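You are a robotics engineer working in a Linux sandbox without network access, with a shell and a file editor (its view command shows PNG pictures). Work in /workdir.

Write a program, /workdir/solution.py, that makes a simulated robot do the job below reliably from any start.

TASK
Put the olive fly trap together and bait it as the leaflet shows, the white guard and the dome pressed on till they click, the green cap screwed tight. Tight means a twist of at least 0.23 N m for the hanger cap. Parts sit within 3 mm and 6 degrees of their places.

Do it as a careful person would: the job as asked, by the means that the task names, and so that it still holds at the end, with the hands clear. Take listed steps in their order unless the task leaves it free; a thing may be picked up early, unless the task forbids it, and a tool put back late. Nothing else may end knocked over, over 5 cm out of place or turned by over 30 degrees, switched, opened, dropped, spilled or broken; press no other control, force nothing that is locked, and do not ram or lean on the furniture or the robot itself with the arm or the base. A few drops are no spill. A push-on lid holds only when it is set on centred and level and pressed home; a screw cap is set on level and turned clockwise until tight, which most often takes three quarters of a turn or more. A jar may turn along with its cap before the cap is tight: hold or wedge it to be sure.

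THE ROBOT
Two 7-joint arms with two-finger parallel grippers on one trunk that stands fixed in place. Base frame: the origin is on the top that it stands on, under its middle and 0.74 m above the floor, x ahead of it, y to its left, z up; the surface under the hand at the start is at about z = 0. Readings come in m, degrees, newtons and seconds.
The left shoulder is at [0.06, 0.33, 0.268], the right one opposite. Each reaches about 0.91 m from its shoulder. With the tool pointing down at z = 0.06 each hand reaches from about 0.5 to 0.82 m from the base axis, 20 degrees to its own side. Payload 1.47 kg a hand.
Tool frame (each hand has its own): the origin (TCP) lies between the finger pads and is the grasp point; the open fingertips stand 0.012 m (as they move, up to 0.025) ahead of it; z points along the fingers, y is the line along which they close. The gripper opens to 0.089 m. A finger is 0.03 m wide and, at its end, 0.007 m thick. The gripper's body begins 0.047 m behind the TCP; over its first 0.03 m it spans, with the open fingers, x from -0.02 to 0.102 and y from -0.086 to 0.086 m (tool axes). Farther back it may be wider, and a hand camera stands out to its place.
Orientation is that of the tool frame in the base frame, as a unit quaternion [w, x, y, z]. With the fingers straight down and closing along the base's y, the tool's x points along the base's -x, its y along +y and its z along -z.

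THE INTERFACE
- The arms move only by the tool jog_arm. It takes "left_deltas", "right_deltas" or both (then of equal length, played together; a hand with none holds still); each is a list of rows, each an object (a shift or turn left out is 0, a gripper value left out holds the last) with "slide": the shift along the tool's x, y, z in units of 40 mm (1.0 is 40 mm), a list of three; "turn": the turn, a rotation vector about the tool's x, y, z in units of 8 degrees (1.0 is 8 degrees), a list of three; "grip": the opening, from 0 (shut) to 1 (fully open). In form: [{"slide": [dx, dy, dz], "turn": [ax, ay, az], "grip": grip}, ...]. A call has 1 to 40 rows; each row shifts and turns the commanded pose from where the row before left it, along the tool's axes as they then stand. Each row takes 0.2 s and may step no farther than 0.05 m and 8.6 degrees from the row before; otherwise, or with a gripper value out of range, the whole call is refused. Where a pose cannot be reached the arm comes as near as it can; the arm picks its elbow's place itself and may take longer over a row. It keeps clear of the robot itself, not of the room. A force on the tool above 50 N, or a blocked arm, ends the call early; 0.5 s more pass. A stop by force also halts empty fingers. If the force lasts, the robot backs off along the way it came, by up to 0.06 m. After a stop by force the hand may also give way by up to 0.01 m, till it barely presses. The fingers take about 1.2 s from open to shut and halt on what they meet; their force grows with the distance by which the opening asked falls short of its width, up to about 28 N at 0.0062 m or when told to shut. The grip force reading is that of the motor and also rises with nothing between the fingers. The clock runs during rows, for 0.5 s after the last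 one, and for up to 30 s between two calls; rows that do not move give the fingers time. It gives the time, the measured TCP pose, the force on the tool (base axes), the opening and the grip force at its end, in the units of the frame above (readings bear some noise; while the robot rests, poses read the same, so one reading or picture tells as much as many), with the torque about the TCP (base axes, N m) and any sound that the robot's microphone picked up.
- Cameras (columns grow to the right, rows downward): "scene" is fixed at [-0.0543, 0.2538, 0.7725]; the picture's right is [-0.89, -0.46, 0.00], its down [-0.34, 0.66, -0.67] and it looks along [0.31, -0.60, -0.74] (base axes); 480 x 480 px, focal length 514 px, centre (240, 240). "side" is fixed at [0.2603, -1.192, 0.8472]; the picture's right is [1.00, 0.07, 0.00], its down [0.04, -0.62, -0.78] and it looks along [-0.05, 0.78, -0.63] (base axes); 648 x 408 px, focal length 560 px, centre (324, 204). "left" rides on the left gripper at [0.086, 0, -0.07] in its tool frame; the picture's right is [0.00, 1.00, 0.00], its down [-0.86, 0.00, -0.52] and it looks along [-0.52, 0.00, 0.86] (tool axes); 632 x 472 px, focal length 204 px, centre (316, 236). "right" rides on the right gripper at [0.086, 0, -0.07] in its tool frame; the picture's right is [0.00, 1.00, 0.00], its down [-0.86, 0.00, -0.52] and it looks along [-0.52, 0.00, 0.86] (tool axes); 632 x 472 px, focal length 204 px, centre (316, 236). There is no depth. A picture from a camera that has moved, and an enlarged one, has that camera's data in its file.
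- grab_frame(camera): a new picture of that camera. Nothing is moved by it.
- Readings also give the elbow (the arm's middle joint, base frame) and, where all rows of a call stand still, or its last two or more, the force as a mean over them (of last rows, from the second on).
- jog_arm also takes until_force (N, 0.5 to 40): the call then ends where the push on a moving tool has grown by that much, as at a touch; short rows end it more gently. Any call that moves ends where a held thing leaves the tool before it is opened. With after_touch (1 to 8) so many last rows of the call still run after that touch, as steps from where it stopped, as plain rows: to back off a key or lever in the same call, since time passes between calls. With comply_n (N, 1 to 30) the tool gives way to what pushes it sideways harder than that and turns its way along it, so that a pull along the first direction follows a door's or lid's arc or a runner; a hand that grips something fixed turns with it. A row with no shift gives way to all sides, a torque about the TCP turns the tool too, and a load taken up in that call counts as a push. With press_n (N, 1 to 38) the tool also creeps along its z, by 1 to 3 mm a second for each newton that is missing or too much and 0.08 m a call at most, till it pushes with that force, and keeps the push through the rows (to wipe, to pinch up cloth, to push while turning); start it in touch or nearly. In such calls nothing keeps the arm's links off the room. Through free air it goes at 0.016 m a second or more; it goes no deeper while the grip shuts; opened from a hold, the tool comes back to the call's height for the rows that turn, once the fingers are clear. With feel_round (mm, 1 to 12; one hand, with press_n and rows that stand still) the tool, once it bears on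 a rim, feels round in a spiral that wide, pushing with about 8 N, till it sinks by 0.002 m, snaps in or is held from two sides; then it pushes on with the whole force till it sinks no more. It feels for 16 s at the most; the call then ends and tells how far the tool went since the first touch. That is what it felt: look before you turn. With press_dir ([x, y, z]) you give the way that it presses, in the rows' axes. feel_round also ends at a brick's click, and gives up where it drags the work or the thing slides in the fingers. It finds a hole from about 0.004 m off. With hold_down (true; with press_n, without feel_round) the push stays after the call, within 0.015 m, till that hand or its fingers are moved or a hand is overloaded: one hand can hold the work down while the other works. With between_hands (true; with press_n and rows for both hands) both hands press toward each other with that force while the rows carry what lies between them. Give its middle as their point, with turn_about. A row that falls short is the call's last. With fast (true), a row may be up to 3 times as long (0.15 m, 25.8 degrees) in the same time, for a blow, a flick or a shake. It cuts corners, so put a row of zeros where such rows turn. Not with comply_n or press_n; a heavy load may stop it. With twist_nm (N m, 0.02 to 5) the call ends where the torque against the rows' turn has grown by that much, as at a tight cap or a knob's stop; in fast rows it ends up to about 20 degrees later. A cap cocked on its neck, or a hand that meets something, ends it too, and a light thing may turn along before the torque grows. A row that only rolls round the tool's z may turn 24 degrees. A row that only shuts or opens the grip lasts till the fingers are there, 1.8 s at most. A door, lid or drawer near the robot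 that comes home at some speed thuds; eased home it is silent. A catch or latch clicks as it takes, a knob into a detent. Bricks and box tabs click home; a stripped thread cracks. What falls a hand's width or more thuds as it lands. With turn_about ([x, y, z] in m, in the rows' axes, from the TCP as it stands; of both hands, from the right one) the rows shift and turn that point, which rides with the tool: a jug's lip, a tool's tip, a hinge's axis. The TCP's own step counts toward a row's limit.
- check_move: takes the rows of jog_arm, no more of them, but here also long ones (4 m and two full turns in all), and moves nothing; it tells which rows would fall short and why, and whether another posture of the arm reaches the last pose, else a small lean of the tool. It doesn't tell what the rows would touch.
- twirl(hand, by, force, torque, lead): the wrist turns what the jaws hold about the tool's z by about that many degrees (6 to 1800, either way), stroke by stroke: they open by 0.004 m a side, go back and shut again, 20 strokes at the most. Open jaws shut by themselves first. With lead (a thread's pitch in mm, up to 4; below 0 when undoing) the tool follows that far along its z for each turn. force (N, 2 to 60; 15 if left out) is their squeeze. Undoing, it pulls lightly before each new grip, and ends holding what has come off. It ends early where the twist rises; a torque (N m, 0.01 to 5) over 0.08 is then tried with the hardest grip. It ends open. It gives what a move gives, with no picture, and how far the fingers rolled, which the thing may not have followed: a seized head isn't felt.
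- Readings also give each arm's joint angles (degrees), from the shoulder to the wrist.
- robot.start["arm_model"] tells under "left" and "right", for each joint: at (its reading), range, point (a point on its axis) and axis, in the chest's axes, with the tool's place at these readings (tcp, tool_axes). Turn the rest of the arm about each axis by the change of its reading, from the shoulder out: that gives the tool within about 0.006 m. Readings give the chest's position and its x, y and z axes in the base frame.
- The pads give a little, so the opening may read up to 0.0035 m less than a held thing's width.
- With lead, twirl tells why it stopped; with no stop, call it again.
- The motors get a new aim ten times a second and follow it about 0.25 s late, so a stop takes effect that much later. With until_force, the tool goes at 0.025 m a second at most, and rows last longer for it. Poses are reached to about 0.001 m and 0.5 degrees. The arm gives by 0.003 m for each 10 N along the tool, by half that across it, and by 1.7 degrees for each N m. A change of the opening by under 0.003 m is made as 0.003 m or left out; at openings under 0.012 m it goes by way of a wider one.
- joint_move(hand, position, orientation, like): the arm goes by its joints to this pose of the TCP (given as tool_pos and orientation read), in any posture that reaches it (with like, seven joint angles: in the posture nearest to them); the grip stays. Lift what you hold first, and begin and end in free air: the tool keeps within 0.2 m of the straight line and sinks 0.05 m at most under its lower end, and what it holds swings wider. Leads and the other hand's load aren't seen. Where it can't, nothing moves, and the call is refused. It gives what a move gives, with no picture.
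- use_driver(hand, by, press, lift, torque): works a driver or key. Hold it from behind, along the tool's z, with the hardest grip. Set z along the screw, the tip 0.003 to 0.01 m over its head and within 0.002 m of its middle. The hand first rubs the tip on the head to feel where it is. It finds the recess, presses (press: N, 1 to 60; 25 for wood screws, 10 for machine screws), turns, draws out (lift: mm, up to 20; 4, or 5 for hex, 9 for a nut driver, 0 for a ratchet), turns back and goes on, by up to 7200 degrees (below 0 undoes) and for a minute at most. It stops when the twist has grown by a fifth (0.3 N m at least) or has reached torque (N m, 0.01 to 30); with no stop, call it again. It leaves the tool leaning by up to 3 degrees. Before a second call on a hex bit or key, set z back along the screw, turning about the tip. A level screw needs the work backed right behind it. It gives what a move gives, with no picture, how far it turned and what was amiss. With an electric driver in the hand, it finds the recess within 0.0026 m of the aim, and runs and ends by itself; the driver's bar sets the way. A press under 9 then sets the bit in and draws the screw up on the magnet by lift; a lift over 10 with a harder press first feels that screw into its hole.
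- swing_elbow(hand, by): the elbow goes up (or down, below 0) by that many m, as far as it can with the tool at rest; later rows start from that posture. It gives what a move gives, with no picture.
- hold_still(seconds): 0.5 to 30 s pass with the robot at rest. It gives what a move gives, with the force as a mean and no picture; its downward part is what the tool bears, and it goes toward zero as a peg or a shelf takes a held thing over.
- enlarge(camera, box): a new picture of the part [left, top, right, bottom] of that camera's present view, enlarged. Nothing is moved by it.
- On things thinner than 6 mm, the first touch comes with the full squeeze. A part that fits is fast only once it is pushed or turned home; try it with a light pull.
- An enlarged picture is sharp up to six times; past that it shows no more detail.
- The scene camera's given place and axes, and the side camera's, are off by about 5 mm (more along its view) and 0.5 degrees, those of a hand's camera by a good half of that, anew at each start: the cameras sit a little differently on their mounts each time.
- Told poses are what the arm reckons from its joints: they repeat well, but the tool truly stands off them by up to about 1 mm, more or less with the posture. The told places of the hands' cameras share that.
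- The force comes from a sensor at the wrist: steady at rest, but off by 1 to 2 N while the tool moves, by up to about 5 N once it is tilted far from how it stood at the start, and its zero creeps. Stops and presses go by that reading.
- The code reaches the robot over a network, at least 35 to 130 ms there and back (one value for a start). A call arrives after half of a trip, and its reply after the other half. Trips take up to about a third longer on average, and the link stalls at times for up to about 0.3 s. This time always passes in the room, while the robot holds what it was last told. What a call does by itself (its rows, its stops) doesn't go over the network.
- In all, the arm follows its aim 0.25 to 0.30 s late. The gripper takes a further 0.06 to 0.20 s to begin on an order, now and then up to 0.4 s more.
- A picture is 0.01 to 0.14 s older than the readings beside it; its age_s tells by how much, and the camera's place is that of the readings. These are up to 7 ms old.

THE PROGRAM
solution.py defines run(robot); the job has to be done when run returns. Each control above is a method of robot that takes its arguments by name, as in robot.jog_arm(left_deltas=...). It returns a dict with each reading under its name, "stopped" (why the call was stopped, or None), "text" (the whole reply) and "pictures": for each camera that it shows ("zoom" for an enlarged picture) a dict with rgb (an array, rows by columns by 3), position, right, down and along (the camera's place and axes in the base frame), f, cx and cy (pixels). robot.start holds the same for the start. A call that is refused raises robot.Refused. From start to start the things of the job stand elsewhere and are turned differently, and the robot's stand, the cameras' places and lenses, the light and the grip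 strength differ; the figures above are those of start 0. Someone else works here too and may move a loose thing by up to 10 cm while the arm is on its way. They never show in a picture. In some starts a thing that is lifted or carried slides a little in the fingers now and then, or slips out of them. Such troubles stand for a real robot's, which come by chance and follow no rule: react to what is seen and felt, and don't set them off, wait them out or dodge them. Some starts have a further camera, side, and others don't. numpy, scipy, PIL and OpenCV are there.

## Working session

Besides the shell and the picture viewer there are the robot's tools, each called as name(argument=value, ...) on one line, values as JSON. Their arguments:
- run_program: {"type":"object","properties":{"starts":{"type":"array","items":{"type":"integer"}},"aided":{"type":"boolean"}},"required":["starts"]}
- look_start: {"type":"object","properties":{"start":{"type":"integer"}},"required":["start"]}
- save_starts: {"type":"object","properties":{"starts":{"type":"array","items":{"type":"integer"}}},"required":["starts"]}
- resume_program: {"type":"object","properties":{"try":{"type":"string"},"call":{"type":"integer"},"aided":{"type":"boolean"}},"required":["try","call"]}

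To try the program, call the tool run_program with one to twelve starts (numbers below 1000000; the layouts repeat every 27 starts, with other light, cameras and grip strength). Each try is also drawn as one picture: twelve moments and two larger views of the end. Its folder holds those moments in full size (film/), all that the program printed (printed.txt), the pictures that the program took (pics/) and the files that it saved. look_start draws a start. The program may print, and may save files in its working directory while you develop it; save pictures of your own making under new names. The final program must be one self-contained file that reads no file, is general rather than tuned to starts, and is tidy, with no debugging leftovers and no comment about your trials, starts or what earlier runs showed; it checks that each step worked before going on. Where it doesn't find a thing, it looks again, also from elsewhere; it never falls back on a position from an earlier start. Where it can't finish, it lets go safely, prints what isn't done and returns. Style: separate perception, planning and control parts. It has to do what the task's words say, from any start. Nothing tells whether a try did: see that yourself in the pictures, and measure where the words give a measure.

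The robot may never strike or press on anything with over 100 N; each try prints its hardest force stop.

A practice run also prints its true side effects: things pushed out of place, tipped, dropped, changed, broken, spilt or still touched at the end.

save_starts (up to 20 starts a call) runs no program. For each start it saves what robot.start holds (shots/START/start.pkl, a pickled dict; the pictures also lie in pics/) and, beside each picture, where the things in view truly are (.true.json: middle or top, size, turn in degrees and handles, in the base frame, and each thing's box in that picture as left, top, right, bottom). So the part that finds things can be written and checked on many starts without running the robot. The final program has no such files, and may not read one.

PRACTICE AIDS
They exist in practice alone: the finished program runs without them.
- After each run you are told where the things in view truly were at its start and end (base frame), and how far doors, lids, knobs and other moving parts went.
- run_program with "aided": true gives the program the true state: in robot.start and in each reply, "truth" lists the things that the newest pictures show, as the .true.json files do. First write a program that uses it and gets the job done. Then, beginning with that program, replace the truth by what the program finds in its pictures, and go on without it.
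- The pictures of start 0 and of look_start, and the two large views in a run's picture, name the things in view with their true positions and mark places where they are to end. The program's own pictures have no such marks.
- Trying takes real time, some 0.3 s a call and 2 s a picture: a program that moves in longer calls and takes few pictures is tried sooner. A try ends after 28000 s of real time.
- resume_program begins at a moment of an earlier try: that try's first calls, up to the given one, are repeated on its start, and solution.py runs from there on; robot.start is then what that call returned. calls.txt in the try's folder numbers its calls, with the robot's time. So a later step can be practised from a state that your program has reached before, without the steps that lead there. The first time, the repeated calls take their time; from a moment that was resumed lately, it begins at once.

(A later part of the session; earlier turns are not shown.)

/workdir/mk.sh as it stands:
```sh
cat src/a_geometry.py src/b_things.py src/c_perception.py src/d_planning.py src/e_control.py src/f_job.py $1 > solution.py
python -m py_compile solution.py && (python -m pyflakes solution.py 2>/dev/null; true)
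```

```bash
cd /workdir && sed -n 251,460p src/d_planning.py; cat src/e_control.py
```

```text
        for end in (1, -1) if shape.reversible and lies else (1,):
            point = thing.middle + end * (lift + shape.waist_height - thing.shape.height / 2) * axis
            for yaw, lean in attitudes:
                axes = tool_axes(yaw, lean)
                hold = pose([0, 0, 0], axes_along(end * axis @ axes))
                last = release_leans(shape, hold, lean)[0][-1] if lies else lean
                outlook = lies * penalty(last, -60, -25) if stands_up(shape, hold, last) else max(4.0, tilt_at(hold, last) / 12 - 4)
                release = tool_axes(yaw, last)
                for cost, spot in self._pad_spots(width, axes, point[2] - floor, release, lift + shape.waist_height - floor):
                    tools.append(pose(point - axes @ spot, axes))
                    releases.append(pose(point + 0.01 * UP, release))
                    costs.append(cost + abs(lean) / 60 + outlook)
        if not tools:
            return []
        extra = {hand: costs + lies * np.minimum(self.strain(hand, np.array(releases)), 2.5) for hand in HANDS}
        return self._grasps(thing, tools, width, extra, 160)

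    def endwise_grasps(self, thing):
        """Grasps by its two ends, for a thing that has rolled up against something and has no room for a finger beside it."""
        if abs(thing.tilt - 90) > 15:
            return []
        shape, depth, tools, costs = thing.shape, thing.middle[2] - PAD_CLEARANCE, [], []
        beyond_tips = [(0.0, (fingertip_reach(shape.height) + shape.hub) * UP)]
        for flip, skew, lean in product((90, 270), (0, -12, 12), (-45, -30, -22, -15, 0, 15, 30)):
            axes = tool_axes(heading(thing.frame[:3, 2]) + flip + skew, lean)
            for cost, spot in beyond_tips if shape.hub else self._pad_spots(shape.height, axes, depth, axes, depth):
                tools.append(pose(thing.middle - axes @ spot, axes))
                costs.append(5.0 + cost + abs(lean) / 60 + abs(skew) / 12)
        return self._grasps(thing, tools, shape.height, dict.fromkeys(HANDS, np.array(costs)), 168)

    @staticmethod
    def _pad_spots(width, axes, depth, last_axes, last_depth):
        """Where between the pads to have a point of a thing, as (cost, place in the tool frame).

        The pads may reach `depth` below the point as they take it, and should keep within `last_depth` as they let it go.
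        Besides the safest spot there is one nearer to the fingertips, for a thing that stands in a corner.
        """
        tip = fingertip_reach(width)
        spots = np.array([(x, 0, tip - back) for x in np.arange(-0.011, 0.0111, 0.001) for back in np.arange(0.003, 0.022, 0.001)])
        corners = np.array([(-0.016, 0, tip), (0.016, 0, tip)]) - spots[:, None]
        cover = np.minimum(0.016 - np.abs(spots[:, 0]), tip - spots[:, 2])
        fall = np.maximum(0.0, -last_depth - (corners @ last_axes[2]).min(axis=1))
        cost = np.where((corners @ axes[2]).min(axis=1) > -depth, 2 * np.clip(1 - cover / 0.012, 0, 1) ** 2 + 100 * fall, np.inf)
        reach = spots @ axes.T @ unit(axes[:, 2] * [1, 1, 0])
        return [(cost[i], spots[i]) for i in {np.argmin(cost), np.argmin(cost - 90 * reach)} if np.isfinite(cost[i])]

    # ---- where to put things ----

    def placings(self, hand, load, seat):
        """Tool poses that put a held thing on its seat, as (cost, pose), the best first."""
        shape, hold = load.thing.shape, load.hold
        lean = upright_lean(hold)
        origin = (self.world.base.frame @ seat)[:3, 3]
        tips = (np.linalg.inv(hold) @ [0, 0, fingertip_reach(load.width), 1])[:3]
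        if abs(lean) > 10 or tilt_at(hold, lean) > 10 or tips[2] < shape.grip_height - 0.005 or np.hypot(*tips[:2]) > 0.011:
            return []
        yaws = YAWS
        if shape is TABLET:
            offset = -(tool_axes(0, lean) @ (hold[:3, 3] - [0, 0, fingertip_reach(load.width)]))[0]
            if abs(abs(offset) - TABLET_OFFSET) > 0.0016 + 0.1 * (tips[2] - shape.grip_height) or abs(lean) > 6:
                return []
            yaws = [heading(origin - self.world.base.frame[:3, 3]) + (180 if offset > 0 else 0)]
        tools = np.array([tool_for(hold, origin, yaw, lean) for yaw in yaws])
        cost = self._approach_cost(hand, tools, load.width + 0.01, [load.thing] + self.world.trap())
        return [(cost[i], tools[i]) for i in np.argsort(cost) if np.isfinite(cost[i])]

    def _free_spots(self, load, here, shunned):
        """Spots on the table with room for what is held, and their costs: nearness counts, and distance from the shunned places."""
        spots = grid(np.arange(0.1, 0.52, 0.03), self.world.midline + np.arange(-0.45, 0.46, 0.03)).reshape(-1, 3)
        spots = np.vstack([here * [1, 1, 0], spots])
        probes = spots + [0, 0, 0.02]
        free = np.minimum(self.world.gap(probes, within=0.2), sphere_gap(probes[:, None], 0.03, self.world.stand))
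        cost = (2 * penalty(free - load.thing.shape.radius, 0.02, 0.075) + 4 * np.linalg.norm(spots - spots[0], axis=1)
                + 2 * penalty(self.world.backdrop_gap(probes) - load.thing.shape.radius, 0.035, 0.11))
        for place in shunned:
            cost += 1.5 * np.exp(-(np.linalg.norm((spots - place)[:, :2], axis=1) / 0.06) ** 2)
        return spots[np.isfinite(cost)], cost[np.isfinite(cost)]

    def _handiness(self, hand, spots, spread):
        """How awkward it is for a hand to work straight down on each spot, and `spread` around it."""
        shoulder = self.arms[hand].shoulder
        shifts = [spread * level_direction(bearing) for bearing in (0, 90, 180, 270)] if spread else [0.0]
        return np.max([self.strain(hand, np.array([pose(spot + shift + z * UP, tool_axes(heading(spot - shoulder) + 180)) for spot in spots]))
                       for shift in shifts for z in (0.04, 0.16)], axis=0)

    def _righting_cost(self, shape, frames):
        """How hard it would be to take a part that lies with its middle in each of these frames so that it can be stood up."""
        lean = LEAN_RANGE[1] - (90 - shape.rights_from)
        tools = np.array([pose(frame[:3, 3], tool_axes(heading(frame[:3, 2]), lean)) for frame in frames])
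        tools = raised(tools, np.maximum(0.03 - tools[:, 2, 3], 0.008))
        return np.min([self._approach_cost(hand, tools, 2 * shape.waist_radius + 0.018, []) for hand in HANDS], axis=0)

    def set_downs(self, hand, load, start, leans, shunned, takers):
        """Tool poses with one of these leans that leave a held thing on a free spot, as (cost, pose), the best first.

        From there some hand must be able to go on with it: to stand it up if it lies, and else
        to take it from above, which is best done by one of the `takers`.
        """
        shape = load.thing.shape
        centred, stands = load.hold @ pose(shape.middle, np.eye(3)), stands_up(shape, load.hold, leans[0])
        spots, spot_costs = self._free_spots(load, (start @ centred)[:3, 3], shunned)
        if stands and len(spots):
            spread = 0.05 if load.thing is self.world.base else 0.0
            spot_costs += 2 * np.min([self._handiness(taker, spots, spread) + 1.5 * (taker not in takers) for taker in HANDS], axis=0)
        order = [i for i in np.argsort(spot_costs) if np.isfinite(spot_costs[i])]
        best = order[:60] + order[60::3]
        spheres, tools, costs = self.body(load.width, load), [], []
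        for lean in leans:
            attitude_only = pose([0, 0, 0], tool_axes(0, lean))[None]
            lowest = self.headroom(attitude_only, spheres)[0]
            fall = self.headroom(attitude_only, spheres[-len(shape.skin):])[0] - lowest
            for spin in np.arange(-180, 180, 30):
                tools += [at_height(tool_for(centred, spots[i], attitude(start)[0] + spin, lean), -lowest) for i in best]
                costs += list(spot_costs[best] + abs(spin) / 250 + 100 * fall + stands * tilt_at(load.hold, lean) / 40)
        if not tools:
            return []
        tools = np.array(tools)
        cost = costs + self._approach_cost(hand, tools, load.width + 0.012, [], roll_limit=ROLL_LIMIT + 10)
        fit = np.flatnonzero(np.isfinite(cost))
        if not stands and len(fit):
            cost[fit] += 2 * self._righting_cost(shape, tools[fit] @ centred)
        return [(cost[i], tools[i]) for i in np.argsort(cost) if np.isfinite(cost[i])]

    def viewpoints(self, hand, point, height, rolls=(0, 45, -45, 90, -90), back=0.0):
        """Poses with the fingers `height` above a point, or `back` beyond it as the camera sees it; the easiest first."""
        bearing = heading(point - self.arms[hand].shoulder)
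        axes = [tool_axes(bearing + 180 + roll) for roll in rolls]
        tools = np.array([pose(point + height * UP - back * a[:, 0], a) for a in axes])
        cost = self.strain(hand, tools) + penalty(self.room(tools, self.body(FULL_OPENING)), 0.01, 0.03)
        return [tools[i] for i in np.argsort(cost, kind="stable") if np.isfinite(cost[i])]

    def beside(self, hand, load, tool):
        """Poses next to one above the trap, from which the camera sees the base past the held dome."""
        shifts = [0.07 * (np.cos(a) * tool[:3, 0] + np.sin(a) * tool[:3, 1]) for a in np.radians([180, 140, -140, 100, -100])]
        tools = np.array([shifted(tool, shift * [1, 1, 0]) for shift in shifts])
        cost = self.strain(hand, tools) + penalty(self.room(tools, self.body(load.width, load)), 0.004, 0.01)
        return [tools[i] for i in np.argsort(cost + 0.1 * np.arange(len(cost))) if np.isfinite(cost[i])]

    def roll_range(self, hand, tool, joints):
        """How far the tool may be rolled over the trap: (back, on), clockwise from above counting as positive."""
        arm = self.arms[hand]
        middle = -joints[6] * np.sign(arm.axes[6] @ arm.tool[:3, 2])
        turns = np.arange(middle - 100, middle + 101, 10)
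        tools = np.array([pose(tool[:3, 3], tool[:3, :3] @ turn(UP, degrees)) for degrees in turns])
        free = np.isfinite(self.strain(hand, tools, roll_limit=180)) & (self.room(tools, self.body(0.064), self.world.trap()) > 0.008)
        blocked = turns[~free]
        return max([turns[0] - 10, *blocked[blocked < 0]]) + 10, min([turns[-1] + 10, *blocked[blocked > 0]]) - 10

    # ---- ways ----

    def ways_out(self, hand, tool, opening, load):
        """Poses a little way off in free air, the likeliest first: an empty hand backs off along its fingers, a load goes straight up."""
        outward = unit((tool[:3, 3] - self.arms[hand].shoulder) * [1, 1, 0])
        slants = [APPROACH * unit(UP + turn(UP, bearing) @ outward) for bearing in (0, 180, 90, 270)]
        shifts = [0.02 * UP] * bool(load) + [-APPROACH * tool[:3, 2], APPROACH * UP, *slants]
        spheres = self.body(opening, load)
        rooms = [self.room(np.array([shifted(tool, share * shift) for share in np.linspace(0, 1, 6)]), spheres) for shift in shifts]
        return [shifted(tool, shift) for shift, room in zip(shifts, rooms) if room.min() > min(room[0], 0.003) - 0.001]

    def sweep_is_free(self, hand, start, goal, opening):
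        """Whether the empty hand keeps well clear of everything while the joints go evenly from one posture to another."""
        postures = np.linspace(start, goal, 25)
        tools, spheres = self.arms[hand].tool_poses(postures), self.body(opening)
        return (self.room(tools, spheres).min() > 0.025 and self.headroom(tools, spheres).min() > 0.06
                and self._self_gap(hand, postures, opening).min() > 0.002)

    def route(self, hand, start, goal, opening, load=None):
        """Tool poses from start to goal: round the shoulder, over whatever is in the way. None if there is no way.

        An empty hand travels high. A load is kept as low as it can be, so that a slip does no harm.
        """
        shoulder = self.arms[hand].shoulder
        first, last = (np.array([heading(tool[:3, 3] - shoulder), np.hypot(*(tool[:3, 3] - shoulder)[:2]),
                                 wrap(attitude(tool)[0] - heading(tool[:3, 3] - shoulder) - 180), attitude(tool)[1]])
                       for tool in (start, goal))
        floor = 0.0 if load else TRAVEL_HEIGHT
        if apart(start, goal) < 0.03:
            floor = min(floor, max(start[2, 3], goal[2, 3]))
        outward = np.array([0, 1.0, 0, 0])
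        detours = [[], [first + (0.38 - first[1]) * outward, last + (0.38 - last[1]) * outward],
                   [np.r_[last[:2], first[2:]]], [np.r_[first[:2], last[2:]]],
                   [first + (last[1] - first[1]) * outward], [last + (first[1] - last[1]) * outward],
                   [first + 0.07 * outward, last + 0.07 * outward], [first - 0.07 * outward, last - 0.07 * outward]]
        for corners in detours:
            steps = [first]
            for corner in [*corners, last]:
                swing, stretch, roll, bow = np.abs(corner - steps[-1])
                count = max(np.hypot(stretch, np.radians(swing) * corner[1]) / 0.02, (roll + swing) / 10, bow / 10, 1)
                steps += list(np.linspace(steps[-1], corner, int(np.ceil(count)) + 1)[1:])
            tools = np.array([pose([*(shoulder + radius * level_direction(bearing))[:2], 0], tool_axes(bearing + 180 + spin, lean))
                              for bearing, radius, spin, lean in steps])
            spheres = self.body(opening, load)
            tools[:, 2, 3] = self._heights(tools, spheres, floor, start[2, 3], goal[2, 3])
            gaps = np.minimum(self.room(tools, spheres), sphere_gap(self._placed(tools, spheres), spheres[:, 3], self.world.stand))
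            if gaps[1:].min() > 0.002 and np.isfinite(self.strain(hand, tools[1:], opening, 175)).all():
                return [*tools, goal]
        return None

    def _heights(self, tools, spheres, floor, start, goal):
        """Heights for a row of tool poses that clear all things: one rise and one fall, neither too steep."""
        heights = np.arange(max(floor, 0.02), 0.44, 0.012)
        room = np.array([self.room(raised(tools, z), spheres) for z in heights])
        cramped = room < np.minimum(0.018, room.max(axis=0) - 0.001)
        needed = np.maximum(np.maximum(0.02 - self.headroom(tools, spheres), floor), (cramped * (heights[:, None] + 0.012)).max(axis=0))
        needed = ndimage.maximum_filter1d(needed, 3)
        needed[[0, -1]] = np.maximum(needed[[0, -1]], [start, goal])
        needed = np.minimum(np.maximum.accumulate(needed), np.maximum.accumulate(needed[::-1])[::-1])
        index = np.arange(len(needed))
        return (needed - 0.03 * np.abs(index - index[:, None])).max(axis=1)


# ======================================================================================
# Control
# ======================================================================================

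class Control:
    """Moves the arms, and tells what they feel and hear."""

    def __init__(self, robot):
        self.robot, self.reading = robot, robot.start
        self.held = dict.fromkeys(HANDS)
        self.aims = {hand: self.tool(hand) for hand in HANDS}
        self.clicks = 0

    def tool(self, hand):
        w, x, y, z = self.reading[f"{hand}_orientation"]
        return pose(self.reading[f"{hand}_tool_pos"], Rotation.from_quat([x, y, z, w]).as_matrix())

    def opening(self, hand):
        return self.reading[f"{hand}_width"]

    def joints(self, hand):
        return np.array(self.reading[f"{hand}_joint angles"])

    def twist(self, hand):
        return self.reading[f"{hand}_ft_torque"][2]

    def _note(self, hand, reading, aim=None, feeling=False):
        """Takes in a reply. True if the call ended at the touch that it was feeling for.

        Rows count from the commanded pose, which the arm follows only to within its play: so that
        pose is kept here, and taken from the readings only when the robot has changed it.
        """
        self.reading = reading
        kept = aim is not None and not reading.get("stopped") and np.abs((aim - self.tool(hand)) * [0.1, 0.1, 0.1, 1]).max() < 0.0018
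        self.aims[hand] = aim if kept else self.tool(hand)
        self.clicks += any(sound in str(reading.get("heard", "")) for sound in ("snap", "click"))
        stopped = reading.get("stopped") or ""
        if self.held[hand] and ("left the tool" in stopped or self.opening(hand) < self.held[hand] - 0.006):
            self.held[hand] = None
            raise Setback("it slipped out of the fingers")
        if stopped and not feeling:
            raise Setback(f"the arm {stopped}")
        if any("out of reach" in key for key in reading):
            raise Setback("the arm fell short")
        return bool(stopped)

    def _jog(self, hand, rows, aim=None, **options):
        try:
            reading = self.robot.jog_arm(**{f"{hand}_deltas": rows}, **options)
        except self.robot.Refused as refusal:
            raise Setback(f"a move was refused: {refusal}") from refusal
        return self._note(hand, reading, aim, "until_force" in options or "twist_nm" in options)

    @staticmethod
    def _row(start, goal):
        step = np.linalg.inv(start) @ goal
        return {"slide": (step[:3, 3] / 0.04).tolist(), "turn": (Rotation.from_matrix(step[:3, :3]).as_rotvec(degrees=True) / 8).tolist()}

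    @staticmethod
    def _pace_out(start, path, stride):
        """Poses along a path, about a stride or a matching turn apart."""
        corners = [start, *path]
        turns = [Rotation.from_matrix(a[:3, :3].T @ b[:3, :3]).as_rotvec() for a, b in zip(corners, path)]
        legs = [max(np.linalg.norm(b[:3, 3] - a[:3, 3]) / stride, np.degrees(np.linalg.norm(spin)) / 7, 1e-6)
                for a, b, spin in zip(corners, path, turns)]
        marks = np.concatenate([[0], np.cumsum(legs)])
        poses = []
        for mark in np.linspace(0, marks[-1], int(np.ceil(marks[-1])) + 1)[1:]:
            i = min(np.searchsorted(marks, mark), len(legs)) - 1
            share, a, b = (mark - marks[i]) / legs[i], corners[i], path[i]
            poses.append(pose(a[:3, 3] + share * (b[:3, 3] - a[:3, 3]), a[:3, :3] @ Rotation.from_rotvec(share * turns[i]).as_matrix()))
        return poses

    def can_follow(self, hand, path):
        """Whether the robot itself finds every pose of a path in reach."""
        poses = [self.aims[hand]] + self._pace_out(self.aims[hand], path, 0.02)
        poses = [poses[i] for i in np.linspace(0, len(poses) - 1, min(len(poses), 41)).round().astype(int)]
        try:
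            reply = self.robot.check_move(**{f"{hand}_deltas": [self._row(a, b) for a, b in zip(poses, poses[1:])]})
        except self.robot.Refused:
            return False
        return not any("fall short" in key for key in reply)

    def follow(self, hand, path, stride=0.022, **options):
        """Moves along a path, a stride at a time. True if it ended early at a touch that was asked for."""
        poses = self._pace_out(self.aims[hand], path, stride)
        for first in range(0, len(poses), 40):
            part = poses[first:first + 40]
            if self._jog(hand, [self._row(a, b) for a, b in zip([self.aims[hand]] + part, part)], part[-1], **options):
                return True
        return False

    def rise(self, hand, height, stride=0.015):
        self.follow(hand, [raised(self.aims[hand], height)], stride)

    def feel_down(self, hand, goal, force=4.0, stride=0.002):
        """Moves slowly to a pose. True if it met something on the way."""
        return self.follow(hand, [goal], stride, until_force=force)

    def take_posture(self, hand, tool, posture):
        """Goes to a pose by the joints. False if the robot finds no way there."""
        x, y, z, w = Rotation.from_matrix(tool[:3, :3]).as_quat().tolist()
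        try:
            reading = self.robot.joint_move(hand=hand, position=tool[:3, 3].tolist(), orientation=[w, x, y, z], like=posture.tolist())
        except self.robot.Refused:
            return False
        self._note(hand, reading, tool)
        return True

    def open(self, hand, opening):
        self.held[hand] = None
        self._jog(hand, [{"grip": float(min(1.0, opening / FULL_OPENING))}], self.aims[hand])

    def shut(self, hand, width):
        """Shuts the fingers. True if they hold something of about this width."""
        self._jog(hand, [{"grip": 0.0}], self.aims[hand])
        if abs(self.opening(hand) - width) < 0.003:
            self.held[hand] = self.opening(hand)
        return self.held[hand] is not None

    def press_till_click(self, hand):
        """Pushes down, harder each time, till something clicks. True if it did."""
        clicks = self.clicks
        for force in (20, 28, 35, 40):
            self.feel_down(hand, raised(self.tool(hand), -0.03), force, 0.0015)
            if self.clicks > clicks:
                return True
        return False

    def roll(self, hand, degrees, step, **options):
        """Turns the tool about its axis; clockwise from above is positive. True if a twist ended it."""
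        count = int(np.ceil(abs(degrees) / step))
        return self._jog(hand, [{"turn": [0.0, 0.0, degrees / count / 8]}] * count, **options)

    def bear(self, hand, force, degrees=0.0):
        """Pushes down with a force, turns clockwise and rests, so that the twist can be read."""
        rows = [{"turn": [0.0, 0.0, degrees / 16]}] * 2 + [{}] * 3 if degrees else [{}] * 8
        self._jog(hand, rows, press_n=force)
```

```bash
cd /workdir && sed -n 1,260p src/f_job.py
```

```text
# ======================================================================================
# The job
# ======================================================================================

TRIES = 16
TIGHT, TIGHT_ENOUGH = 0.33, 0.27
NUDGES = [(0, 0), (0, 0), (0.8, 0), (-0.8, 0), (0, 0.8), (0, -0.8), (1.6, 0), (-1.6, 0)]


class Step:
    """A part and its seat, which lies `across` from the middle of the base.

    The heights are those of the part's lower end over the table: where it meets what takes it (entry), where
    the hand aims to leave it (aim), the highest at which it has found its way in (accept), and its last (home).
    """

    def __init__(self, thing, across, entry, aim, accept, home):
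        self.thing, self.shape, self.seat = thing, thing.shape, pose([across, 0.0, home], np.eye(3))
        self.entry, self.aim, self.accept, self.home = entry, aim, accept, home
        self.fastened = self.shape not in (GUARD, DOME, CAP)
        self.tried, self.returns = [], 0


class Job:
    """The steps of the leaflet, each checked before the next."""

    def __init__(self, robot):
        start = robot.start
        chest = pose(start["chest position"], np.array(start["chest axes"]).T)
        arms = {hand: Arm(start["arm_model"][hand], chest) for hand in HANDS}
        self.world = world = World(np.vstack([mast_spheres(), column_spheres(arms)]))
        self.control = Control(robot)
        self.planner = Planner(arms, world)
        self.eyes = Eyes(robot, self.control, arms, world)
        self.hand = self.load = None
        self.sought = []
        self.steps = [Step(world.tablets[0], RING_SEAT, 0.010, 0.002, 0.0083, BOWL_FLOOR),
                      Step(world.tablets[1], -RING_SEAT, 0.010, 0.002, 0.0083, BOWL_FLOOR),
                      Step(world.guard, 0.0, 0.042, 0.030, 0.0375, 0.033),
                      Step(world.dome, 0.0, 0.042, 0.027, 0.0345, 0.030),
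                      Step(world.cage, 0.0, 0.138, 0.101, 0.112, 0.104),
                      Step(world.lure, 0.0, 0.151, 0.120, 0.135, 0.108),
                      Step(world.cap, 0.0, 0.141, 0.128, 0.1345, 0.126)]

    @property
    def step(self):
        return self.steps[0]

    @property
    def tool(self):
        return self.control.tool(self.hand)

    def run(self):
        try:
            self.retry("looking the table over", self.survey)
            while self.steps:
                self.retry(self.step.shape.name, self.mount)
                self.steps.pop(0)
        except Trouble as trouble:
            print(f"Stopped: {trouble}. Not done: {', '.join(step.shape.name for step in self.steps)}.")
        self.withdraw()
        if not self.steps:
            print("The trap is put together and baited.")

    def retry(self, name, action):
        """Repeats an action till it reports that it is done. Whatever goes wrong in it counts as a setback."""
        for _ in range(TRIES):
            try:
                if action():
                    return
            except Exception as setback:
                print(f"{name}: {setback}")
                self.regain()
        raise Trouble(f"{name} did not work out")

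    def mount(self):
        """One go at the present step. False if something only got to a better place on the table."""
        step = self.step
        if step.thing.seat is not None:
            self.come_back()
            if step.fastened:
                return True
        elif not self.bring():
            return False
        if step.shape is CAP:
            self.screw_tight()
        if self.load:
            self.let_go(0.0045 if step.shape is TABLET else 0.012)
        if not step.fastened:
            self.press_home()
        self.control.follow(self.hand, [at_height(self.tool, step.home + step.shape.top + 0.055)], 0.012)
        if not self.eyes.sits(self.hand, step.thing, 0.003):
            raise Setback("it does not show in its place")
        return True

    # ---- getting about ----

    def way_to(self, goal, then=(), opening=None):
        """A route to a pose that the robot can follow, as well as the poses after it; or None."""
        path = self.planner.route(self.hand, self.tool, goal, opening or self.control.opening(self.hand), self.load)
        return path if path and self.control.can_follow(self.hand, [*path, *then]) else None

    def travel(self, goal):
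        """Takes a route to a pose. False if there is none."""
        path = self.way_to(goal)
        if path:
            self.control.follow(self.hand, path)
        return bool(path)

    def swing(self, goal):
        """Goes to a pose by the joints, which brings the elbow on top. False if the way is not free."""
        hand, control = self.hand, self.control
        posture = self.planner.posture(hand, goal)
        return (self.planner.sweep_is_free(hand, control.joints(hand), posture, control.opening(hand))
                and control.take_posture(hand, goal, posture))

    def leap(self, goal):
        """Swings the empty hand to a high pose if that takes quite another posture, by way of easier poses if need be."""
        hand, control = self.hand, self.control
        posture = self.planner.posture(hand, goal)
        alike = np.abs(control.joints(hand) - posture)[:3].max() < 20
        if self.load or alike or not self.planner.sweep_is_free(hand, posture, posture, control.opening(hand)):
            return False
        self.lift_to(max(TRAVEL_HEIGHT, goal[2, 3] - 0.1))
        for way_point in (self.planner.drawn_in(hand, self.tool), self.planner.drawn_in(hand, goal)):
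            if self.swing(goal):
                return True
            if not self.swing(way_point) and self.travel(way_point):
                self.swing(way_point)
        return self.swing(goal)

    def reach(self, goal):
        """Goes to a pose one way or the other. False if there is no way."""
        return self.leap(goal) or self.travel(goal)

    def rest(self):
        if self.hand:
            goal = self.planner.lookouts(self.hand)[0]
            if not self.reach(goal):
                self.lift_to(0.33)
                if not self.control.take_posture(self.hand, goal, self.planner.posture(self.hand, goal)):
                    raise Setback("the arm finds no way back")
            self.leap(goal)
            self.hand = None

    def use(self, hand):
        """One hand works at a time, while the other rests."""
        if hand != self.hand:
            self.rest()
            self.hand = hand

    def lift_to(self, z):
        for goal in (z, (z + self.tool[2, 3]) / 2):
            if goal > self.tool[2, 3] + 0.002 and self.control.can_follow(self.hand, [at_height(self.tool, goal)]):
                self.control.rise(self.hand, goal - self.tool[2, 3])
                return

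    def back_off(self, failures=0):
        """Draws the hand into free air, by another way after each failure. An empty one then goes up high."""
        hand, control = self.hand, self.control
        if self.load or failures or self.tool[2, 3] < TRAVEL_HEIGHT - 0.05:
            ways = self.planner.ways_out(hand, self.tool, control.opening(hand), self.load)[failures:]
            goal = next((goal for goal in ways if control.can_follow(hand, [goal])), None)
            if goal is not None:
                control.follow(hand, [goal], 0.015)
        if not self.load:
            self.lift_to(max(TRAVEL_HEIGHT, self.world.trap_top() + 0.05))

    def regain(self):
        """After a setback: notes what was lost, and gets the hand into free air."""
        for failures in range(4) if self.hand else ():
            try:
                if self.load and self.load.thing.seat is not None:
                    self.let_go(0.008)
                elif self.load and not self.control.held[self.hand]:
                    self.world.lose(self.load.thing, self.tool[:3, 3])
                    self.load = None
                return self.back_off(failures)
            except Setback as setback:
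                print(f"backing off: {setback}")

    def withdraw(self):
        """Puts down what is held, on a free spot or else where it is, and takes the hands clear."""
        for put_down in [self.set_down] * 2 + [self.release] * 3:
            try:
                if self.load:
                    put_down()
                return self.rest()
            except Setback as setback:
                print(f"withdrawing: {setback}")
                self.regain()

    # ---- looking ----

    def survey(self):
        """Takes both arms to their places of rest, and from there has each look over its half of the table."""
        for self.hand in HANDS:
            self.lift_to(0.35)
        self.hand = None
        waiting = sorted(HANDS, key=lambda hand: -abs(self.control.tool(hand)[1, 3]))
        for hand in waiting * 2:
            goal = self.planner.lookouts(hand)[0]
            if hand in waiting and self.control.take_posture(hand, goal, self.planner.posture(hand, goal)):
                waiting.remove(hand)
        if waiting:
            raise Setback("the arms find no way to their places of rest")
        shots = []
        for hand in HANDS:
            self.use(hand)
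            self.control.open(hand, FULL_OPENING)
            shots += [self.eyes.shoot(hand) for lookout in self.planner.lookouts(hand) if self.reach(lookout)]
        self.eyes.take_stock(shots)
        return True

    def missing(self):
        return [thing for thing in self.world.loose() if thing.frame is None and not (self.load and thing is self.load.thing)]

    def wanted(self):
        """The missing parts to look for: those that are needed now, and those that have not been looked for yet."""
        return [thing for thing in self.missing() if thing in (self.world.base, self.step.thing) or thing not in self.sought]

    def find_missing(self):
        """Looks from one place after another till it is known where the parts are."""
        for hand in [self.hand] if self.load else sorted(HANDS, key=lambda hand: hand != self.hand):
            if self.wanted():
                self.use(hand)
                self.lift_to(0.27)
                places = [thing.last_place * [1, 1, 0] for thing in self.wanted() if thing.last_place is not None]
                near = [tool for place in places for tool in self.planner.viewpoints(hand, place, 0.27, back=0.03)[:3]]
                for lookout in near + self.planner.lookouts(hand)[::-1] + self.planner.further_lookouts(hand):
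                    if self.wanted() and self.reach(lookout):
                        self.eyes.glance(hand, self.load)
        self.sought = self.missing()
        for thing in self.wanted():
            raise Setback(f"the {thing.shape.name} is nowhere to be seen")

    # ---- taking and leaving things ----

    def bring(self):
        """Takes a part and puts it on its seat. False if something only got to a better place on the table."""
        step = self.step
        if not self.load or self.world.base in self.missing():
            self.find_missing()
        if not self.load:
            self.take_something()
        if self.load.thing is step.thing and self.insert():
            self.world.mount(step.thing, step.seat)
            return True
        self.set_down()
        return False

    def trap_stands_badly(self):
        """Whether the trap had better be moved before the next steps. That is easiest while the base is bare."""
        moves = sum(thing is self.world.base for thing, _ in self.step.tried)
        bare = len(self.world.trap()) == 1
        cost = max(min(self.planner.seating_costs(step.thing, step.seat).values()) for step in self.steps[:1 + bare])
        return cost > (1.2 if bare else 4.0) + 2 * moves or len(self.step.tried) > 6 and not moves
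```

```bash
cd /workdir && sed -n 261,490p src/f_job.py; cat dev/trace.py
```

```text
    def take_something(self):
        """Picks up the step's part; or the trap, if that stands badly; or what keeps the hands from the part."""
        part = self.step.thing
        for thing in ([self.world.base] if self.trap_stands_badly() else []) + [part] + self.world.neighbours(part):
            for grasp in self.grasps_for(thing):
                path = self.way_to_grasp(grasp)
                if path:
                    return self.pick(thing, grasp, path)
        raise Setback("no hand can take it where it is")

    def grasps_for(self, thing):
        """Grasps in the order in which to try them: first those that lead straight to the seat, last those like ones tried before."""
        step, planner = self.step, self.planner

        def ranked(grasps, count):
            before = [grasp for tried, grasp in step.tried if tried is thing]
            grasps = sorted((grasp._replace(cost=grasp.cost + 0.8 * sum(likeness(grasp, other) for other in before)) for grasp in grasps),
                            key=lambda grasp: grasp.cost)[:count]
            return sorted(grasps, key=lambda grasp: (grasp.cost // 2, grasp.hand != grasps[0].hand))

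        if thing.shape is TABLET and self.world.in_bowl(thing, thing.middle):
            yield from ranked(planner.bowl_grasps(thing), 4)
            return
        if thing is step.thing:
            yield from ranked([grasp for grasp in planner.seating_grasps(thing, step.seat) if grasp.cost < 3.0 + len(step.tried)], 12)
        yield from ranked(planner.staging_grasps(thing) + planner.endwise_grasps(thing), 60)

    def way_to_grasp(self, grasp):
        """Gets the hand ready, and returns its route to a pose above the grasp; None if the robot cannot carry the grasp out."""
        self.use(grasp.hand)
        entry = shifted(grasp.tool, APPROACH * grasp.way_out)
        above = at_height(entry, max(TRAVEL_HEIGHT, entry[2, 3]))
        self.leap(above)
        return self.way_to(above, [entry, grasp.tool], grasp.opening) or self.way_to(entry, [grasp.tool], grasp.opening)

    def pick(self, thing, grasp, path):
        """Comes up to a thing, looking again on the way, and grips it."""
        hand, control, was = self.hand, self.control, thing.frame
        control.open(hand, grasp.opening)
        control.follow(hand, path)
        if self.eyes.glance(hand):
            raise Setback("things are not where they were")
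        self.step.tried.append((thing, grasp))
        clear = max(0.035, (thing.middle[2] + thing.shape.top / 2 + 0.04 - grasp.tool[2, 3]) / grasp.way_out[2])
        entry, hover = (shifted(grasp.tool, length * grasp.way_out) for length in (APPROACH, min(clear, APPROACH)))
        control.follow(hand, [follow_thing(tool, was, thing) for tool in (entry, hover)])
        if self.eyes.watch(hand, thing):
            raise Setback("it is not where it was")
        control.follow(hand, [follow_thing(shifted(hover, -0.005 * grasp.way_out), was, thing)])
        if control.feel_down(hand, follow_thing(grasp.tool, was, thing), stride=0.004):
            raise Setback("the fingers met something")
        self.eyes.refine(hand, thing)
        goal = follow_thing(grasp.tool, was, thing)
        if np.linalg.norm(goal[:3, 3] - self.tool[:3, 3]) > 0.0008:
            control.follow(hand, [goal])
        if not control.shut(hand, grasp.width):
            control.open(hand, max(grasp.opening, control.opening(hand) + 0.008))
            raise Setback("the fingers did not close on it as they should")
        self.load = Load(thing, hold_of(thing, self.tool), grasp.width)
        self.world.place(thing, None)
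        if not control.can_follow(hand, [raised(self.tool, 0.03)]):
            control.follow(hand, [shifted(self.tool, APPROACH * grasp.way_out)], 0.015)

    def let_go(self, spare):
        """Opens the fingers. A part that is on the trap has told by its place in the hand where the trap is."""
        load, base = self.load, self.world.base
        if load.thing.seat is not None:
            self.world.place(base, shifted(base.frame, (self.tool @ load.hold - load.thing.frame)[:3, 3] * [1, 1, 0]))
        self.load = None
        self.control.open(self.hand, load.width + spare)

    def review_load(self):
        self.load = self.load._replace(hold=self.eyes.hold(self.hand, self.load))

    def choose_set_down(self):
        """A pose that leaves what is held on the table, upright if that can be done, and the route to just above it."""
        load, step = self.load, self.step
        takers = HANDS
        if load.thing is step.thing and self.world.base.frame is not None:
            takers = [hand for hand, cost in self.planner.seating_costs(step.thing, step.seat).items() if cost < 3]
        grasps = [grasp.tool for thing, grasp in step.tried if thing is load.thing]
        taken_at = attitude(grasps[-1])[1]
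        for leans in release_leans(load.thing.shape, load.hold, taken_at):
            righted = tilt_at(load.hold, taken_at) - tilt_at(load.hold, leans[0]) > 25
            shunned = [] if righted else [tool[:3, 3] for tool in grasps]
            for _, tool in self.planner.set_downs(self.hand, load, self.tool, leans, shunned, takers)[:90:3]:
                path = self.way_to(raised(tool, 0.015), [tool])
                if path:
                    return tool, path
        raise Setback("there is no spot to put it down on")

    def set_down(self):
        """Leaves what is held on a free spot of the table."""
        tool, path = self.choose_set_down()
        self.control.follow(self.hand, path)
        planned = self.load.hold
        self.review_load()
        swing = Rotation.from_matrix(self.load.hold[:3, :3] @ planned[:3, :3].T).as_rotvec(degrees=True)[1]
        if abs(swing) > 20:
            raise Setback("it has swung between the fingers")
        if abs(swing) > 2:
            yaw, lean = attitude(tool)
            self.control.follow(self.hand, [pose(self.tool[:3, 3], tool_axes(yaw, np.clip(lean + swing, *LEAN_RANGE)))])
        self.release()

    def release(self):
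        """Lowers what is held till it touches, lets go of it and backs off."""
        thing = self.load.thing
        lowest = self.planner.headroom(self.tool[None], self.planner.body(self.load.width, self.load))[0]
        self.control.feel_down(self.hand, raised(self.tool, -lowest - 0.012))
        self.world.place(thing, thing.shape.settled(self.tool @ self.load.hold))
        self.let_go(0.012)
        self.back_off()

    # ---- putting things together ----

    def line_up(self):
        """Brings what is held over its seat, and returns the pose that would seat it; None if that cannot be done."""
        hand, step, planner = self.hand, self.step, self.planner
        above = self.world.trap_top() + 0.012 - step.home
        for _ in range(4):
            placings = [tool for _, tool in planner.placings(hand, self.load, step.seat)[:8]]
            tool = next((tool for tool in placings if self.way_to(raised(tool, above), [tool])), None)
            if tool is None:
                return None
            stops = planner.beside(hand, self.load, raised(tool, above)) if step.shape is DOME else [raised(tool, above)]
            if not any(map(self.reach, stops)):
                return None
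            self.review_load()
            if not self.eyes.watch(hand, self.world.base, self.load):
                yaw = attitude(tool)[0]
                tool = min((tool for _, tool in planner.placings(hand, self.load, step.seat)),
                           key=lambda tool: abs(wrap(attitude(tool)[0] - yaw)), default=None)
                if tool is not None:
                    self.control.follow(hand, [raised(tool, above)], 0.012)
                return tool
            if self.world.base.frame is None:
                break
        raise Setback("the trap is not where it was")

    def insert(self):
        """Lowers what is held into its seat, feeling for the way in. False if that does not work the way it is held."""
        hand, step = self.hand, self.step
        for nudge in NUDGES:
            tool = self.line_up()
            if tool is None:
                return False
            tool = shifted(tool, tool[:3, :2] @ nudge * [0.001, 0.001, 0])
            for height, stride in ((step.entry + 0.006, 0.004), (step.entry + 0.002, 0.002), (step.aim, 0.002)):
                if self.control.feel_down(hand, raised(tool, height - step.home), stride=stride):
                    break
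            if (self.tool @ self.load.hold)[2, 3] < step.accept:
                return True
            self.control.rise(hand, 0.01)
        return False

    def come_back(self):
        """Returns to the trap after a setback, from another side each time, and makes sure that the part is still on it."""
        step, world = self.step, self.world
        self.find_missing()
        costs = self.planner.seating_costs(step.thing, step.seat)
        self.use(min(HANDS, key=lambda hand: costs[hand]))
        self.control.open(self.hand, 0.065)
        step.returns += 1
        lookouts = self.planner.viewpoints(self.hand, world.base.frame[:3, 3], world.trap_top() + 0.08)
        if not any(map(self.reach, lookouts[step.returns % 3:] + lookouts)):
            raise Setback("there is no way back to the trap")
        if self.eyes.watch(self.hand, world.base):
            raise Setback("the trap is not where it was")
        stuck = not step.fastened and step.shape is not CAP and step.returns % 3 == 0
        if stuck or not self.eyes.sits(self.hand, step.thing, 0.003 if step.fastened else 0.008):
            step.thing.seat, step.fastened = None, step.shape not in (GUARD, DOME, CAP)
            self.eyes.watch(self.hand, step.thing)
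            raise Setback("it has to be put on again")

    def press_home(self):
        """Presses the part on the trap down with the fingertips, till it clicks."""
        hand, step, opening = self.hand, self.step, 0.025
        top = step.home + step.shape.height + fingertip_reach(opening)
        goal = pose([*step.thing.frame[:2, 3], top], tool_axes(attitude(self.tool)[0]))
        self.control.follow(hand, [at_height(self.tool, top + 0.014)], 0.012)
        self.control.open(hand, opening)
        self.control.follow(hand, [raised(goal, 0.01)])
        if not self.control.feel_down(hand, raised(goal, -0.004), force=3) or self.tool[2, 3] > top + 0.006:
            raise Setback("it does not lie ready to be pressed")
        step.fastened = self.control.press_till_click(hand)
        if not step.fastened:
            raise Setback("it did not click")

    def grip_cap(self, z):
        """Grips the cap on the trap anew, turned back as far as there is room, with the TCP at this height."""
        hand, cap, width = self.hand, self.step.thing, 2 * CAP.grip_radius
        if self.load:
            self.let_go(0.011)
        goal = pose([*cap.frame[:2, 3], z], tool_axes(attitude(self.tool)[0]))
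        self.control.follow(hand, [at_height(goal, max(z, self.tool[2, 3]) + 0.006)])
        self.control.roll(hand, self.planner.roll_range(hand, goal, self.control.joints(hand))[0] - 0.01, 22)
        self.control.feel_down(hand, pose(goal[:3, 3], tool_axes(attitude(self.tool)[0])), stride=0.004)
        if not self.control.shut(hand, width):
            self.control.open(hand, width + 0.012)
            raise Setback("the cap is not between the fingers")
        self.load = Load(cap, pose([0, 0, self.tool[2, 3] - self.step.home], tool_axes(0)), width)

    def screw_tight(self):
        """Runs the cap down its thread, then tightens it with the palm on its loop, which keeps the trap from turning along."""
        hand, step, control = self.hand, self.step, self.control
        for _ in range(8):
            stroke = self.planner.roll_range(hand, self.tool, control.joints(hand))[1] if self.load else 0.0
            if stroke > 10 and control.roll(hand, stroke, 16, press_n=11, twist_nm=0.11):
                break
            self.grip_cap(step.home + CAP.grip_height + 0.003 + fingertip_reach(2 * CAP.grip_radius))
        palm_on_loop = step.home + CAP.top - PALM_DEPTH
        for force in (30, 36, 36):
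            self.grip_cap(palm_on_loop + 0.001)
            control.bear(hand, force)
            slack, twists = control.twist(hand), []
            while len(twists) < 2 or len(twists) < 10 and min(twists[-2:]) < TIGHT:
                control.bear(hand, force, 5.0)
                twists.append(control.twist(hand) - max(slack, 0.0))
            step.fastened = np.mean(twists[-2:]) > TIGHT_ENOUGH and self.tool[2, 3] < palm_on_loop + 0.002
            if step.fastened:
                print(f"The cap took a twist of {np.mean(twists[-2:]):.2f} N m.")
                return
        raise Setback("it is not down and tight")


def run(robot):
    Job(robot).run()


import pickle
LOG=[]; TRACE=open('trace.txt','w')
def _trace():
    import time,inspect,builtins
    global print
    def print(*a,**k):
        builtins.print(*a,**k); builtins.print(*a,file=TRACE,flush=True)
    def tr(*a): builtins.print(*a,file=TRACE,flush=True)
    def stack(n=3): return '<'.join([f.function for f in inspect.stack(0)[2:10] if f.function not in('rise','take_posture','swing','_jog','follow','retry','<lambda>','run','wrapper','<module>','travel','reach','_view','_close_view','<listcomp>')][:n])
    note=Control._note
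    def _note(self,hand,reading,aim=None,feeling=False):
        self.reading=reading
        T=self.tool(hand); y,l=attitude(T); q=reading[hand+'_joint angles']
        tr('  %6.1f %s %-28s p%s y%4.0f l%3.0f w%.1f F%s Tz%.2f q3 %.0f q6 %.0f q7 %.0f %s %s'%(reading['time'],hand[0],stack(),(T[:3,3]*1000).round(1).tolist(),y,l,reading[hand+'_width']*1000,reading[hand+'_force'],reading[hand+'_ft_torque'][2],q[2],q[5],q[6],(reading.get('stopped') or '')[:90],{k:str(v)[:100] for k,v in reading.items() if k=='heard' or 'reach' in k} or ''))
        return note(self,hand,reading,aim,feeling)
    Control._note=_note
    cf=Control.can_follow
    def can_follow(self,hand,path):
        real=self.robot.check_move; got=[]
        class P:
            Refused=self.robot.Refused
            def check_move(s,**kw):
                r=real(**kw); got.append(r['text']); return r
        robot=self.robot; self.robot=P()
        try: ok=cf(self,hand,path)
        finally: self.robot=robot
        if not ok: tr('   CANNOT',hand,path[-1][:3,3].round(3),np.round(attitude(path[-1])),(got or ['refused'])[0][:230].replace('\n',' '))
        return ok
    Control.can_follow=can_follow
    def state(w): return dict(frames=[None if t.frame is None else t.frame.copy() for t in w.things],seats=[t.seat for t in w.things])
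    shoot=Eyes.shoot
    def shoot2(s,hand,point=None,radius=None):
        shot=shoot(s,hand,point,radius); p=dict(shot.picture); p['png']=cv2.imencode('.jpg',p.pop('rgb'),[1,97])[1]
        LOG.append(dict(tag='survey',hand=hand,pic=p,time=s.control.reading['time'],tools={h:s.control.tool(h) for h in HANDS},openings={h:s.control.opening(h) for h in HANDS},joints={h:s.control.joints(h) for h in HANDS},**state(s.world)))
        return shot
    Eyes.shoot=shoot2
    def wrap_eye(name):
        f=getattr(Eyes,name)
        def wrapper(s,*a):
            n=len(LOG); before=state(s.world); r=f(s,*a); w=s.world
            th=next((x for x in a if isinstance(x,Thing)),None); ld=next((x for x in a if isinstance(x,Load)),None)
            if len(LOG)>n: LOG[n].update(tag=name,thing=th and w.things.index(th),load=ld and (w.things.index(ld.thing),ld.hold,ld.width),result=r,after=state(w))
            ch=[]
            for t,b in zip(w.things,before['frames']):
                if t.seat is not None or (b is None and t.frame is None): continue
                if t.frame is None: ch.append(t.shape.name+' LOST')
                elif b is None: ch.append('%s at %s tilt %.0f h %.0f'%(t.shape.name,(t.middle*1000).round().tolist(),t.tilt,heading(t.frame[:3,2 if t.tilt>20 else 0])))
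                elif b is not t.frame and np.abs(b-t.frame).max()>1e-6: ch.append('%s %s turn %.0f'%(t.shape.name,((t.middle-carry(b,t.shape.middle))*1000).round(1).tolist(),np.degrees(Rotation.from_matrix(b[:3,:3].T@t.frame[:3,:3]).magnitude())))
            if name=='hold': r2='same' if r is ld.hold else 'CHANGED %s lean %.0f'%(((carry(r,ld.thing.shape.middle)-carry(ld.hold,ld.thing.shape.middle))*1000).round(1).tolist(),upright_lean(r)-upright_lean(ld.hold))
            else: r2=r
            tr('     #%d %s %s -> %s  %s'%(n,name,(th or (ld and ld.thing)).shape.name if th or ld else '',r2,'; '.join(ch)))
            if name=='take_stock': STOCK.update(colours=s.table_colours,mounts=s.mounts,leaflet=w.leaflet_front,boxes=w.box_front,after=state(w))
            return r
        setattr(Eyes,name,wrapper)
    for name in('glance','watch','refine','hold','sits','take_stock'): wrap_eye(name)
    def guard(name):
        f=getattr(Job,name)
        def wrapper(s,*a):
            try: return f(s,*a)
            except Setback: raise
            except Exception:
                import traceback; print('BUG',traceback.format_exc()); raise
        setattr(Job,name,wrapper)
    guard('mount'); guard('survey')
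STOCK={}
_trace()
def run(robot):
    import time; t=time.time()
    try: Job(robot).run()
    finally:
        pickle.dump(dict(log=LOG,stock=STOCK,start={k:v for k,v in robot.start.items() if k!='pictures'}),open('log.pkl','wb')); print('real',round(time.time()-t),'cpu',round(time.process_time()),'pictures',len(LOG))
```

```bash
cd /workdir && sh mk.sh dev/trace.py && cp -r src src_029
```

```text
(no output)
```

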